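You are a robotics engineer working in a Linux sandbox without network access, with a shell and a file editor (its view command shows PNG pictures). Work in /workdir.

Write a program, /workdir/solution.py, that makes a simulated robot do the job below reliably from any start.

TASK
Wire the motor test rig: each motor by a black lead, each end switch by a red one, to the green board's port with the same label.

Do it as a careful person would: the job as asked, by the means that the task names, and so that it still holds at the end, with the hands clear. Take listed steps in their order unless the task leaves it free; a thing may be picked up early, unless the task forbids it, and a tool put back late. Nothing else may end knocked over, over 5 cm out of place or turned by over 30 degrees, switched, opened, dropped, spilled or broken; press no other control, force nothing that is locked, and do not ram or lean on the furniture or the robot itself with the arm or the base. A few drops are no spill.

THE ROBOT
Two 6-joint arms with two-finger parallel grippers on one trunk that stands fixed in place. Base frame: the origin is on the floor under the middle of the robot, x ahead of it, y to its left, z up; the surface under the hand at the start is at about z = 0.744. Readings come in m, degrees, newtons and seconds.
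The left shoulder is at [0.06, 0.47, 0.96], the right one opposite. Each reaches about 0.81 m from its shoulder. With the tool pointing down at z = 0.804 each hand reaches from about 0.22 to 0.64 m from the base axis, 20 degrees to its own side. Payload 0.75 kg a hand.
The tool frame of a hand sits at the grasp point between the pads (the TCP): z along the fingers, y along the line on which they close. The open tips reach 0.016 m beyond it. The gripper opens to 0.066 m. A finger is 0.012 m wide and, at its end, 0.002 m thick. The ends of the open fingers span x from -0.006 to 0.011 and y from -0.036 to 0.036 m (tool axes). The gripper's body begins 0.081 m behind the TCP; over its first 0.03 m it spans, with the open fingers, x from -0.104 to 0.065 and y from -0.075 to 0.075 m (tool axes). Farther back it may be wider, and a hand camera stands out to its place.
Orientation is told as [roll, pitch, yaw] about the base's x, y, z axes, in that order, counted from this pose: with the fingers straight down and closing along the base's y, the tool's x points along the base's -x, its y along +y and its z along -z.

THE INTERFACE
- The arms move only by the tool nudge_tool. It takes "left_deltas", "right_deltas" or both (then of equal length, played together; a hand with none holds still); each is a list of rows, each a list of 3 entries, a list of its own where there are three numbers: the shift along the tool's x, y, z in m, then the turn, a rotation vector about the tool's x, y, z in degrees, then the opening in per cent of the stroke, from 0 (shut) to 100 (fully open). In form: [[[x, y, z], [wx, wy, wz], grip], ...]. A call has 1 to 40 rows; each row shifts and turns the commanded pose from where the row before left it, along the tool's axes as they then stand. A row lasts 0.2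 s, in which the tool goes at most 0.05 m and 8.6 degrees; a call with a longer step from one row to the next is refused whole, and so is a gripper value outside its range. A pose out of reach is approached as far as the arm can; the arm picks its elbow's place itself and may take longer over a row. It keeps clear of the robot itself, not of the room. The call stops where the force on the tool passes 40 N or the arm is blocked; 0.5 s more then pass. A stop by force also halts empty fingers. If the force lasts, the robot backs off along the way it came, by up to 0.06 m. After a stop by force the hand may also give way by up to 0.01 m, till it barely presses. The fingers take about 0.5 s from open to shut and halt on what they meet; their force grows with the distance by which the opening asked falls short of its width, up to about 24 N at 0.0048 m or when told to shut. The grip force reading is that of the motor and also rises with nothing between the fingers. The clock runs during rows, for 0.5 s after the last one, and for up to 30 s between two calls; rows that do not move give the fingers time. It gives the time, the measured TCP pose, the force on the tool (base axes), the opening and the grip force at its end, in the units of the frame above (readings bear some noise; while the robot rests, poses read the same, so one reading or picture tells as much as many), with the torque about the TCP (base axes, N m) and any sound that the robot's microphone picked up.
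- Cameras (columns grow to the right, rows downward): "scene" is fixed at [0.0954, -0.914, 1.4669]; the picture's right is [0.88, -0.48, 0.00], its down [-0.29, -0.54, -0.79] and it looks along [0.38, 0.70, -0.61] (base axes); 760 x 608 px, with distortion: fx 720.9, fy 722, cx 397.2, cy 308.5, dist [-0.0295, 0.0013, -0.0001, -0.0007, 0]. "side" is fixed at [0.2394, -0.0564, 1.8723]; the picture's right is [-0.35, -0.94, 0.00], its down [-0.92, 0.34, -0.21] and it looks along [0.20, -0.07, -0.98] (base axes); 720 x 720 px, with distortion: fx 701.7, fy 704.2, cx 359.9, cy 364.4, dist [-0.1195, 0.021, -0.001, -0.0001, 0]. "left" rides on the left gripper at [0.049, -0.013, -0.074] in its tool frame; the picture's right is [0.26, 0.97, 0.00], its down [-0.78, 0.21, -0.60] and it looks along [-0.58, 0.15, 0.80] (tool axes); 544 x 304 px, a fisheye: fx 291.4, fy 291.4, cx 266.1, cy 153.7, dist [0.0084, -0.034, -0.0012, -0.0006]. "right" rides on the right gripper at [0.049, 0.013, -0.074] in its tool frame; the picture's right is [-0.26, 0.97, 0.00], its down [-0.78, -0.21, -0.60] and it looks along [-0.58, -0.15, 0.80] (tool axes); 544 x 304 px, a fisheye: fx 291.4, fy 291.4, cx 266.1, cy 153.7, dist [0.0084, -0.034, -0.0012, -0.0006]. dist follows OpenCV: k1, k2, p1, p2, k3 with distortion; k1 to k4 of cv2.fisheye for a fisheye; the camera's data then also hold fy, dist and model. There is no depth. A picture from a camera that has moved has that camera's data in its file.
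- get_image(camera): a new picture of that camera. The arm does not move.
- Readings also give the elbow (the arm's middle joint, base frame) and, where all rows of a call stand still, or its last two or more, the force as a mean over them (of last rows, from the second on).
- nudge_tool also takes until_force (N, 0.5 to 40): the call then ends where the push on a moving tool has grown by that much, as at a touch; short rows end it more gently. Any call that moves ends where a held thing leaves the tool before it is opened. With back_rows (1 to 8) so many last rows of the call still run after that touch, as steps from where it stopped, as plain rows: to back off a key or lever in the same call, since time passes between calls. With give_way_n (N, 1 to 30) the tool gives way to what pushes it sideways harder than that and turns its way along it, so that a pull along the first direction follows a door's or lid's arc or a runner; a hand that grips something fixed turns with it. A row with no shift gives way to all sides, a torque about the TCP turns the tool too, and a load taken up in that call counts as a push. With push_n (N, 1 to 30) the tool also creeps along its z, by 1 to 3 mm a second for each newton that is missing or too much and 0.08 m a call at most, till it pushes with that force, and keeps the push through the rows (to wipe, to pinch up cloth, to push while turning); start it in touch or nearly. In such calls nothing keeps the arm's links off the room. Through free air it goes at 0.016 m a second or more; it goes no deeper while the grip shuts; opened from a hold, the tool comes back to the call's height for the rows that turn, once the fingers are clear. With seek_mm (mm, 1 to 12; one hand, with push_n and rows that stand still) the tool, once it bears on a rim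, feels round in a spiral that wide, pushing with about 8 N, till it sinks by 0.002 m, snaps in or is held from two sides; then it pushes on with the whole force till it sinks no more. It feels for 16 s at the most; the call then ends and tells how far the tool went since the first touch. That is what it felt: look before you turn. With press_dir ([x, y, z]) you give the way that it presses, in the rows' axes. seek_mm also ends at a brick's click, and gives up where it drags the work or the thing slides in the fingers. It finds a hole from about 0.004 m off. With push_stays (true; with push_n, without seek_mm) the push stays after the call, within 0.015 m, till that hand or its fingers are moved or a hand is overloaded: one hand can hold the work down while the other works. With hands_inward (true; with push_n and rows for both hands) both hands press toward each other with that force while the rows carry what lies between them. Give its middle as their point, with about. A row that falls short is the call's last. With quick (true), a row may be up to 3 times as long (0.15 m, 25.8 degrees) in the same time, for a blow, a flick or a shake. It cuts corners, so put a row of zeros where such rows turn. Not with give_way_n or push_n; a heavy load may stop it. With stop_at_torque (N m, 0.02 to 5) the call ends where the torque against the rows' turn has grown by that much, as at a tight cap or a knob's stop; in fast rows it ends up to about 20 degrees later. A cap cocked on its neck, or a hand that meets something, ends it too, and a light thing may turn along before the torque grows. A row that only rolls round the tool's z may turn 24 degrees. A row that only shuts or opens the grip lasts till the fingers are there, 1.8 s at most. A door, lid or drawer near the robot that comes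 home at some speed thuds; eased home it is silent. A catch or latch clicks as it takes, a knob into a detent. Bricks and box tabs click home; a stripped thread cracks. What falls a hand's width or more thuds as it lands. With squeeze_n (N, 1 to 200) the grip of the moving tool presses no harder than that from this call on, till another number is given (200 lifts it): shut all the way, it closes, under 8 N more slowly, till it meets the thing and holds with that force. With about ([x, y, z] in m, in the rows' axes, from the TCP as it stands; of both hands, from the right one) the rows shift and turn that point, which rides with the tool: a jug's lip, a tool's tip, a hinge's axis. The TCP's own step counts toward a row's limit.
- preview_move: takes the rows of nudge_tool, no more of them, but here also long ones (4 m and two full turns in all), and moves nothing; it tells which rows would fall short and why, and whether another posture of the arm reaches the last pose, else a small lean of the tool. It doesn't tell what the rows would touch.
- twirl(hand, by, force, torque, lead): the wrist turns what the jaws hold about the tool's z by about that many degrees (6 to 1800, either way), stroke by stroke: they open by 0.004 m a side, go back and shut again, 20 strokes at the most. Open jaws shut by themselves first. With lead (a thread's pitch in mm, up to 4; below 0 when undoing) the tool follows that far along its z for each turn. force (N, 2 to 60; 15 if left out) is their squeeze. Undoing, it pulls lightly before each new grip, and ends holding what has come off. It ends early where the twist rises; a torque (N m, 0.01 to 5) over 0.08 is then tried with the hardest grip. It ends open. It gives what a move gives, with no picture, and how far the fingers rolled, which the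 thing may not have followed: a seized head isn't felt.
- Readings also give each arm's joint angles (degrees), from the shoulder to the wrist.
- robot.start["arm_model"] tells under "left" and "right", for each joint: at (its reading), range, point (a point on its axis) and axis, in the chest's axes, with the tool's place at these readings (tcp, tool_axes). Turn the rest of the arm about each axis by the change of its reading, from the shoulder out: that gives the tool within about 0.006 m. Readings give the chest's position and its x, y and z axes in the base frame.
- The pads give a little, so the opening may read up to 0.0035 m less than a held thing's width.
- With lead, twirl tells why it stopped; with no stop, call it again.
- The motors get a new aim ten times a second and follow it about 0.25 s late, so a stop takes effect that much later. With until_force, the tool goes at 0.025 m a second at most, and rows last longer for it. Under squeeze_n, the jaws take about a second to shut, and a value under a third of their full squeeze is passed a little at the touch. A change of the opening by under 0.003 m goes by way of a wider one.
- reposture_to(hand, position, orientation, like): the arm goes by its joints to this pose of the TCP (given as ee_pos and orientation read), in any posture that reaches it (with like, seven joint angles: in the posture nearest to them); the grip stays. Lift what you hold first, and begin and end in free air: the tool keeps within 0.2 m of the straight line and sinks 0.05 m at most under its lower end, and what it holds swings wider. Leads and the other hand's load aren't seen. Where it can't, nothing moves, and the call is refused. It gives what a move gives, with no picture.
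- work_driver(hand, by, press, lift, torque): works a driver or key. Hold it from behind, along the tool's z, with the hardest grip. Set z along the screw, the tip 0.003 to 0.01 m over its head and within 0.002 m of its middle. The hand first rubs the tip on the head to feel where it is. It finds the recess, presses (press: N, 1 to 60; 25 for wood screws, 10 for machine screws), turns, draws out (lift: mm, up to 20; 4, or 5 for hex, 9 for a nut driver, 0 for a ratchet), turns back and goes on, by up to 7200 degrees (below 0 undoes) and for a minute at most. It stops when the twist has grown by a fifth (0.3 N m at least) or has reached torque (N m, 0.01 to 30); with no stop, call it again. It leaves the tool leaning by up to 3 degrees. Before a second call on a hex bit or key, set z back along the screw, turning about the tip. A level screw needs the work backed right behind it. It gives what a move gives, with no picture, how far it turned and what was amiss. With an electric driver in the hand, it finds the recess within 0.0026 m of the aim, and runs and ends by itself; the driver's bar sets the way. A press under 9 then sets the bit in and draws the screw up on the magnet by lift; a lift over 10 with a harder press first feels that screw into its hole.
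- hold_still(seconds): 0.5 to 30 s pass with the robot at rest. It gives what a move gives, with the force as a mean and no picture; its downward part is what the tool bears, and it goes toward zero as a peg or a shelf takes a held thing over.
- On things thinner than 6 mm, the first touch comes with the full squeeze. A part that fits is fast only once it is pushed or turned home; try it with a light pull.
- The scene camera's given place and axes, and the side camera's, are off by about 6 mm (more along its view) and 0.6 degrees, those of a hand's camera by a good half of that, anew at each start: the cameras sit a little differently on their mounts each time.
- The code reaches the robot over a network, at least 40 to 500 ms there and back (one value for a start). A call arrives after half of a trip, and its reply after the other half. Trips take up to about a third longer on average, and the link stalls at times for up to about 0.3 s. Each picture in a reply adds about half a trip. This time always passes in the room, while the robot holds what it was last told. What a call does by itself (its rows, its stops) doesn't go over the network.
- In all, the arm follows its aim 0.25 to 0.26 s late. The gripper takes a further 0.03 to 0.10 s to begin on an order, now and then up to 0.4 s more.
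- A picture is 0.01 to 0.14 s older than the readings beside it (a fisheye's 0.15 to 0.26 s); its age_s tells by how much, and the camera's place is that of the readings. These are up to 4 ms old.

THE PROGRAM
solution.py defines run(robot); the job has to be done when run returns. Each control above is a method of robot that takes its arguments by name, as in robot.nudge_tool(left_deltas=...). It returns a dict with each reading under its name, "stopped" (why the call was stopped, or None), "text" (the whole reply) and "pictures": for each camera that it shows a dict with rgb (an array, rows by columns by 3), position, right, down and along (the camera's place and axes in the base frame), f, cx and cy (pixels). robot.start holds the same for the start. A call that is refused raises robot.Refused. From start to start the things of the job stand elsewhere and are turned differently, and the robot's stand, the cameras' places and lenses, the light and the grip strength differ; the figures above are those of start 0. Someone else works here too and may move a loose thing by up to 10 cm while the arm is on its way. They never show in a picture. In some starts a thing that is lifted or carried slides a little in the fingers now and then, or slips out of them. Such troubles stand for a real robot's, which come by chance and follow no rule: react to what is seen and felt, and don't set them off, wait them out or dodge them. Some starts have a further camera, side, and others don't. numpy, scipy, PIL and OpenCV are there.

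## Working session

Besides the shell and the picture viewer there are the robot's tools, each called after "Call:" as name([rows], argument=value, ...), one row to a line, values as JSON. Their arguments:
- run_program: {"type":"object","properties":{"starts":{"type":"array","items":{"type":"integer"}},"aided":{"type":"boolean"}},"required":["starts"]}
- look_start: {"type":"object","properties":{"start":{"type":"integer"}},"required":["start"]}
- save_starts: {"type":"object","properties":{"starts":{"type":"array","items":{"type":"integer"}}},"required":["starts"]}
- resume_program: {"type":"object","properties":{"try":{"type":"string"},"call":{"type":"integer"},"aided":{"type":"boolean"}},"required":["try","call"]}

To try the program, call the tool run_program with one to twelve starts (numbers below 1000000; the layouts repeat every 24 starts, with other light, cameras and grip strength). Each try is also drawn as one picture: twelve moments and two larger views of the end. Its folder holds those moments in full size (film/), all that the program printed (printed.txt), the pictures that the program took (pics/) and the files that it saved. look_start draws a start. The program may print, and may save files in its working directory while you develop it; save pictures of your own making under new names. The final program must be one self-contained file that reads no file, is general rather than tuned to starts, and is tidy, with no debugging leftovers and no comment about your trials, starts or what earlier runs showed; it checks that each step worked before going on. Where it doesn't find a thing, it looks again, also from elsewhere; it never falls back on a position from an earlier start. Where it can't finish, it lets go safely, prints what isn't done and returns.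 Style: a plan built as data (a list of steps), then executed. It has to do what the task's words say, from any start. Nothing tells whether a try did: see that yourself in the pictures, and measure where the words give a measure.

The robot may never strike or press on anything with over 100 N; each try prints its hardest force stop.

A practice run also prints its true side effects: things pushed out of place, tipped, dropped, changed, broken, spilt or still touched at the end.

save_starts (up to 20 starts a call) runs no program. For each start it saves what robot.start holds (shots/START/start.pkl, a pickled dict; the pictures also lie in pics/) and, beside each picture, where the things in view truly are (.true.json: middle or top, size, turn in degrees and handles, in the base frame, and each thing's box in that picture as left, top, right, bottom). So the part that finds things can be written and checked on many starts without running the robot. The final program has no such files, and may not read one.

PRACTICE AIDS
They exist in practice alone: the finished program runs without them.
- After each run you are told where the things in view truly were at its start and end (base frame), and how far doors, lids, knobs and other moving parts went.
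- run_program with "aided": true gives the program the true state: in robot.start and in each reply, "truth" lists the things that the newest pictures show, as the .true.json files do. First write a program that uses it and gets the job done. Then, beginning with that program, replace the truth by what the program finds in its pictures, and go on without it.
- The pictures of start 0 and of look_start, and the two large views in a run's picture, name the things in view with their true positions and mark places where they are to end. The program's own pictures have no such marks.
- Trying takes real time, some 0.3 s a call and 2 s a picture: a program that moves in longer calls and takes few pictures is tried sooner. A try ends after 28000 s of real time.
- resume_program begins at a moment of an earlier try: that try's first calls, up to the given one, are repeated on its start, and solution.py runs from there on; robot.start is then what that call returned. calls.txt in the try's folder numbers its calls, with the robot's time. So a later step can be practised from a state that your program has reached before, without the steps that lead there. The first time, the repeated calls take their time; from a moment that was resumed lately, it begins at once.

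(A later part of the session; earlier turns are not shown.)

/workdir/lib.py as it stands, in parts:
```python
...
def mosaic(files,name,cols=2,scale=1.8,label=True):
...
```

View /workdir/v/m.png

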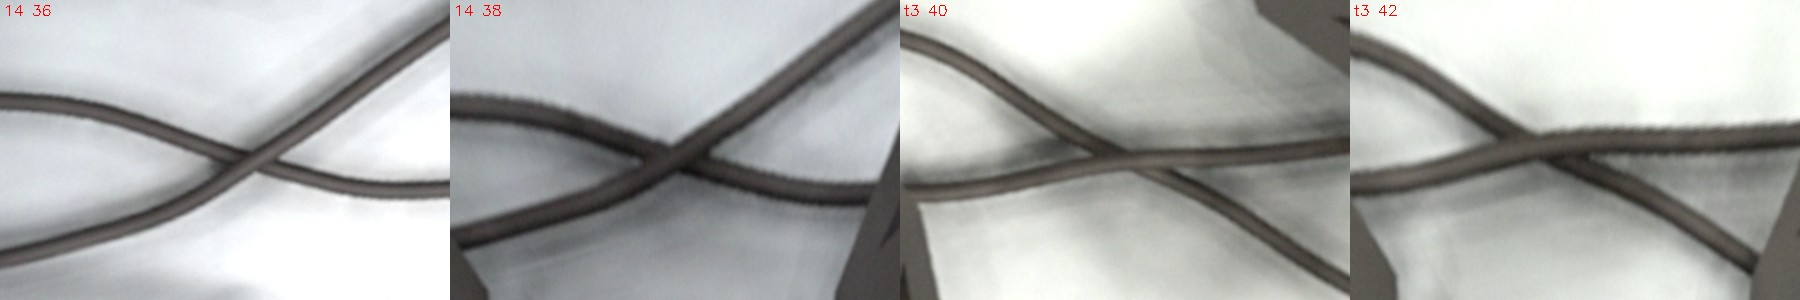

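View /workdir/v/m1.png

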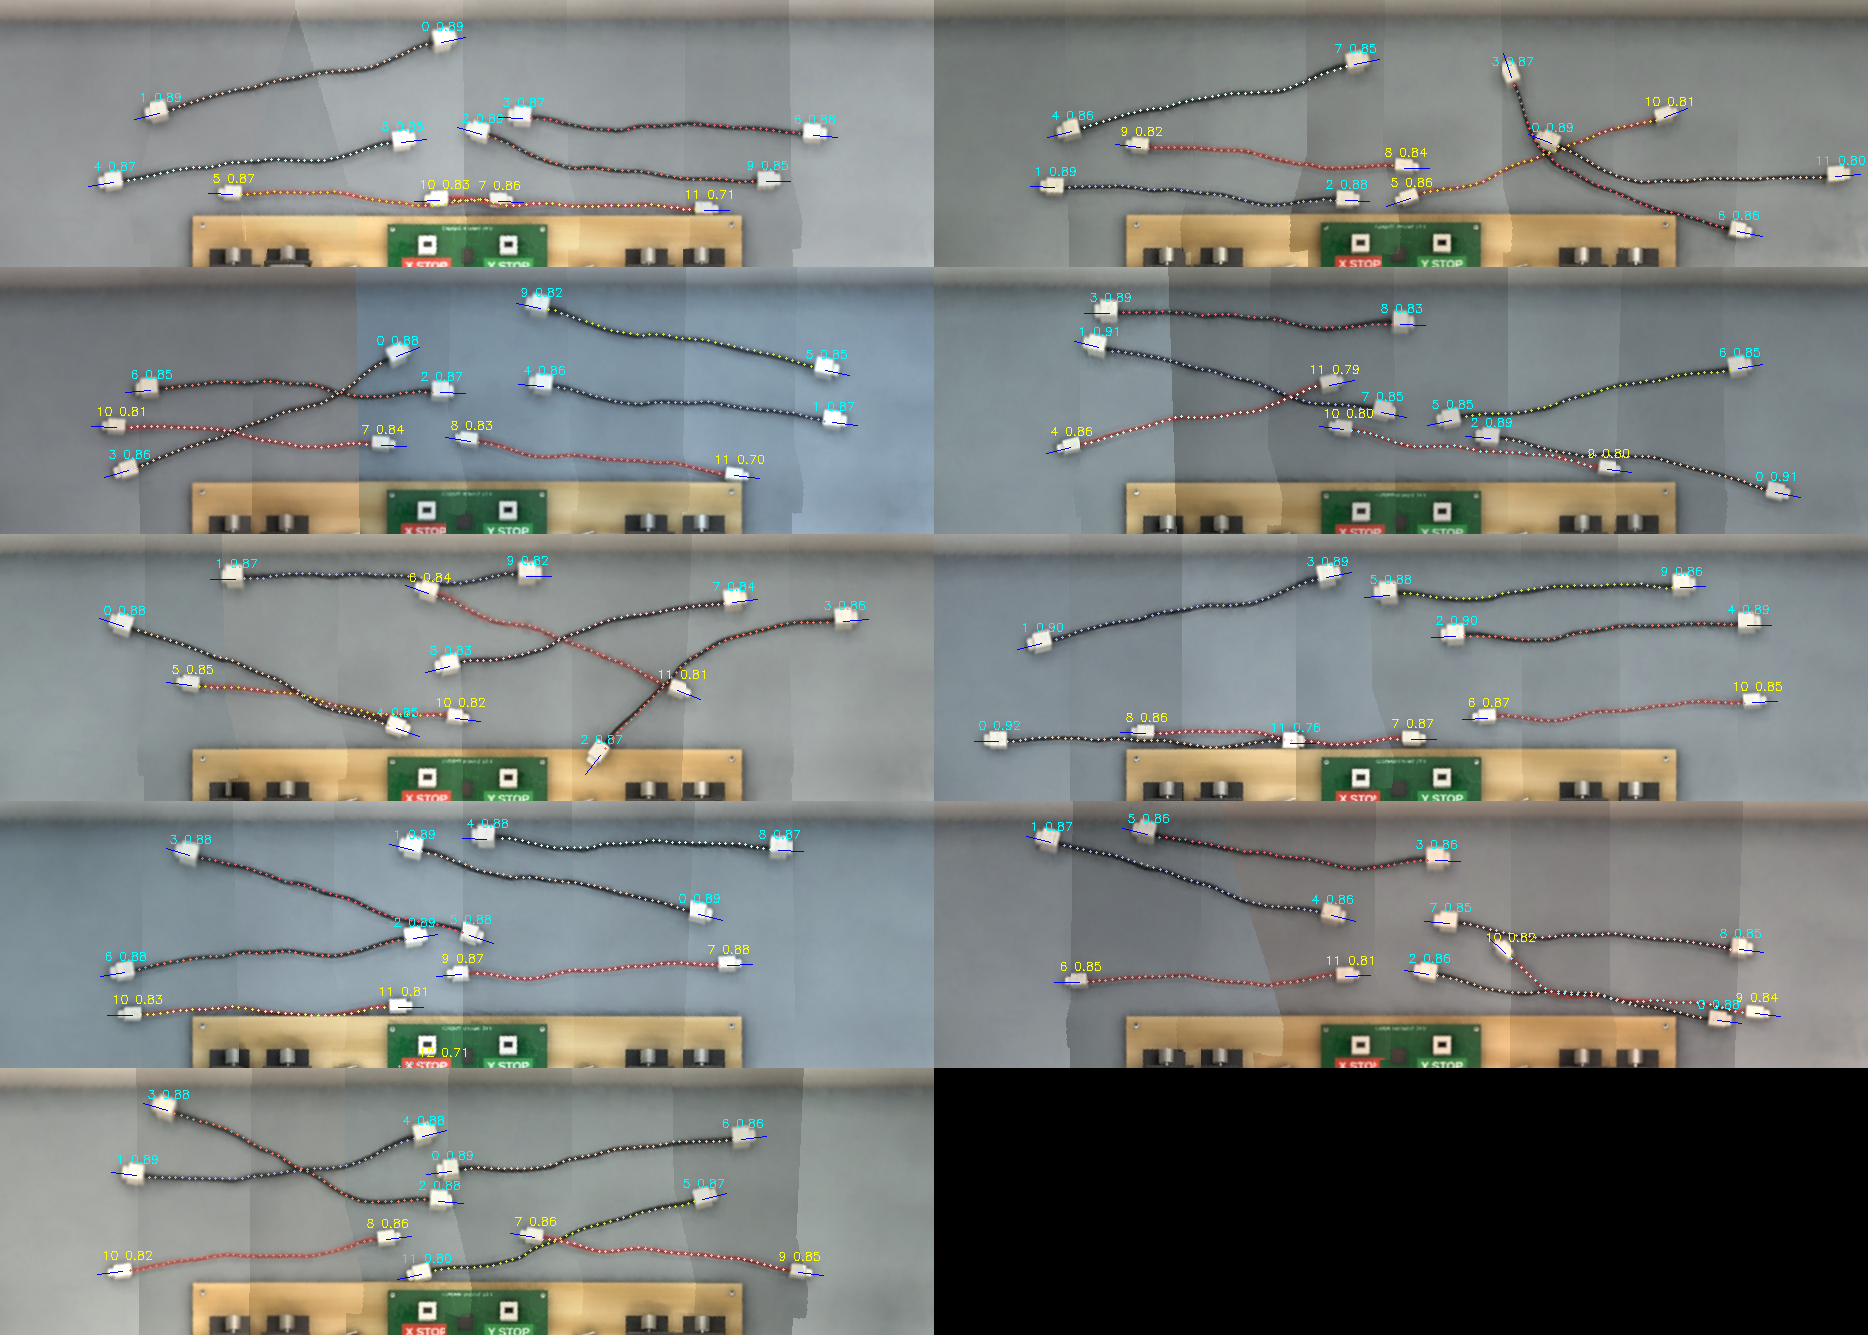

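```bash
cd /workdir; for r in 017_start0; do awk '/set_upright\(/{p=1} /plug_in\(/{p=0} p' runs/$r/log.txt | sed -e 's/ q \[.*//' -e 's/nud //' | cut -c1-150 | head -34; done; grep -A8 'set_upright(' runs/017_start2/log.txt | grep held | cut -c1-100;  grep -B2 '< set_upright' runs/017_start2/log.txt | grep held | cut -c1-100
```

```text
> #45 t=113 real=148 set_upright(P[17.7 -0.2 20.5]b61,10,None)
    #46 r 20  [0.4244, -0.0447, 0.8011] [0.8, -18.2, -0.2] F [-2.3, -3.3, 0.2] op 0.0121
    #47 look r 44 0.83 s0 [-0.   0.1  0. ] pinch [103.3 136.   44.1]
   held P[17.6 -0.3 20.6]b62 pinch[ -2.4   0.3 -14.2] score 0.69 (guess P[17.7 -0.  20.5]b61) TRUE d[ 18.5 -20.3 -34.8] yaw 3.0 tilt 90
    #48 r 4  [0.4255, -0.0415, 0.7758] [1.1, -18.7, -0.1] F [-0.4, -1.6, 0.9] op 0.0121
    #49 r 2  [0.4247, -0.0421, 0.7756] [0.8, -18.6, 0.0] F [1.4, 0.7, -0.8] op 0.0121
    #50 r 8 {'push_n': 2} [0.4261, -0.0396, 0.7715] [1.4, -19.1, -0.1] F [-3.1, -2.5, 5.5] op 0.0121
    #51 r 5  [0.4256, -0.0399, 0.7717] [2.1, -19.9, -0.7] F [4.5, 4.2, 5.8] op 0.0121
    #52 r 2 {'squeeze_n': 5} [0.4245, -0.0409, 0.7708] [2.0, -19.8, -0.6] F [3.9, 2.9, 3.6] op 0.0127
    #53 r 19  [0.4049, -0.0469, 0.7754] [0.8, -19.0, -0.5] F [5.5, 2.5, 0.0] op 0.0128
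    #54 r 3  [0.402, -0.0471, 0.7753] [0.8, -19.0, -0.5] F [4.8, 2.5, 0.9] op 0.0126
    #55 r 3 {'squeeze_n': 200} [0.4016, -0.0471, 0.7753] [0.8, -19.2, -0.4] F [5.0, 3.1, 0.6] op 0.012
    #56 r 5  [0.4037, -0.0434, 0.8079] [-0.3, -17.7, 0.8] F [-0.3, 0.0, -1.6] op 0.012
    #57 look r 96 0.93 s0 [ 0.1 -0.3 -0.1] pinch [ 82.5 137.4  50.7]
   held P[ 5.7  0.  24.8]b21 pinch[ 1.7  0.  -8.8] score 0.56 (guess P[ 8. -0. 29.]b15) TRUE d[ 30.7 -21.9 -43. ] yaw 3.0 tilt 90
< set_upright P[ 5.7  0.  24.8]b21
> #96 t=215 real=336 set_upright(P[15.5 -0.1 20.3]b64,5,10)
    #97 r 29  [0.4265, -0.2036, 0.8045] [1.3, -19.7, -0.9] F [0.0, -0.6, 0.8] op 0.0123
    #98 look r 25 1.00 s0 [-0.2  0.2 -0.2] pinch [105.1 -21.9  48.5]
   held P[15.4 -0.4 20.5]b64 pinch[ -1.    0.2 -12.2] score 0.60 (guess P[15.5 -0.  20.3]b64) TRUE d[ 25.1  14.8 -39.7] yaw 3.0 tilt 90
    #99 r 4  [0.4231, -0.2024, 0.7768] [0.9, -19.2, -0.6] F [0.8, -0.5, 1.6] op 0.0122
    #100 r 8 {'push_n': 2} [0.4231, -0.202, 0.77] [0.9, -19.4, -0.5] F [-0.5, -1.1, 5.9] op 0.0122
    #101 r 4  [0.4223, -0.2022, 0.7702] [1.2, -19.8, -0.8] F [5.7, 1.8, 5.1] op 0.0122
    #102 r 2 {'squeeze_n': 5} [0.4203, -0.2026, 0.7697] [1.2, -19.6, -0.8] F [3.1, 0.3, 5.5] op 0.0128
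    #103 r 14  [0.4056, -0.2044, 0.774] [0.8, -19.2, -0.8] F [5.2, 1.5, 1.0] op 0.0128
    #104 r 3  [0.4022, -0.2047, 0.7743] [0.7, -19.1, -0.8] F [5.5, 0.9, 1.3] op 0.0128
    #105 r 3 {'squeeze_n': 200} [0.402, -0.2047, 0.7743] [0.7, -19.1, -0.8] F [4.5, 0.6, -0.5] op 0.0118
    #106 r 5  [0.4074, -0.203, 0.8074] [-0.5, -17.5, 0.2] F [-1.1, 0.8, -1.7] op 0.0118
    #107 look r 52 0.96 s0 [-0.4  0.3  0.1] pinch [ 86.1 -22.3  51.1]
   held P[ 4.8 -0.  25.1]b26 pinch[ 3.2  0.1 -8.6] score 0.52 (guess P[ 5.7 -0.  27.7]b13) TRUE d[ 36.4  14.9 -43.4] yaw 3.0 tilt 90
< set_upright P[ 4.8 -0.  25.1]b26
> #144 t=310 real=499 set_upright(P[17.9 -0.1 18.6]b75,4,None)
    #145 r 18  [0.4264, -0.1273, 0.8066] [1.4, -18.9, 0.2] F [0.5, 1.0, 0.7] op 0.0122
    #146 look r 32 0.91 s0 [ 0.2  0.2 -0.2] pinch [105.   53.7  50.3]
   held P[16.5  0.1 21.9]b62 pinch[ -0.5  -0.1 -13.8] score 0.66 (guess P[16.7 -0.  21.9]b63) TRUE d
   held P[ 5.  -0.1 26.5]b24 pinch[  3.4   0.  -10. ] score 0.44 (guess P[ 5.3  0.  27.3]b27) TRUE d
   held P[ 5.  -0.1 26.5]b24 pinch[  3.4   0.  -10. ] score 0.44 (guess P[ 5.3  0.  27.3]b27) TRUE d
   held P[20.  -0.3 17.2]b75 pinch[ -3.1   0.3 -15.8] score 0.76 (guess P[19.7 -0.  18.1]b73) TRUE d
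   held P[18.3  0.  20.9]b61 pinch[ -2.5   0.1 -14.9] score 0.71 (guess P[18.5 -0.  21.1]b63) TRUE d
   held P[18.  -0.  21.6]b65 pinch[ -0.8  -0.  -15. ] score 0.55 (guess P[18.1  0.  22.3]b68) TRUE d
   held P[17.1 -0.3 21.5]b67 pinch[  0.    0.1 -14.2] score 0.74 (guess P[16.9 -0.  22.5]b66) TRUE d
   held P[19.6 -0.4 23.7]b66 pinch[  0.7   0.1 -17.4] score 0.71 (guess P[19.3 -0.  25.2]b62) TRUE d
   held P[ 4.9  0.  26.9]b25 pinch[  3.7  -0.  -10.3] score 0.48 (guess P[ 5.9  0.  29.3]b14) TRUE d
   held P[ 5.3  0.1 27.3]b27 pinch[  4.1  -0.2 -10.6] score 0.48 (guess P[ 5.9  0.  29.3]b14) TRUE d
   held P[ 1.9 -0.  26.4]b16 pinch[ 4.9 -0.1 -9.4] score 0.42 (guess P[ 1.3 -0.  26.6]b15) TRUE d[ 2
   held P[ 2.2 -0.1 25.8]b16 pinch[ 4.4  0.1 -8.9] score 0.42 (guess P[ 1.3 -0.  26.6]b15) TRUE d[ 3
   held P[ 7.6 -0.2 27.7]b23 pinch[  1.3   0.2 -12.1] score 0.63 (guess P[ 9.1 -0.  30.4]b15) TRUE d
   held P[ 8.  -0.  29.4]b22 pinch[  1.3   0.2 -13.9] score 0.65 (guess P[ 8.   0.  29.9]b14) TRUE d
   held P[10.6 -0.2 27.4]b15 pinch[ -3.4  -0.  -12.7] score 0.50 (guess P[ 5.1 -0.  29.9]b13) TRUE d
   held P[ 8.7  0.  31.1]b24 pinch[  1.8  -0.  -15.7] score 0.63 (guess P[ 5.8 -0.  33. ]b15) TRUE d
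```

```bash
cd /workdir; python3 -c "
from lib import *
mosaic([cv2.imread('runs/017_start0/d%03d.jpg'%n)[100:500,300:900,::-1] for n in (47,57,107,110,156,204)],'m',cols=3,scale=1)
"
```

```text
(no output)
```

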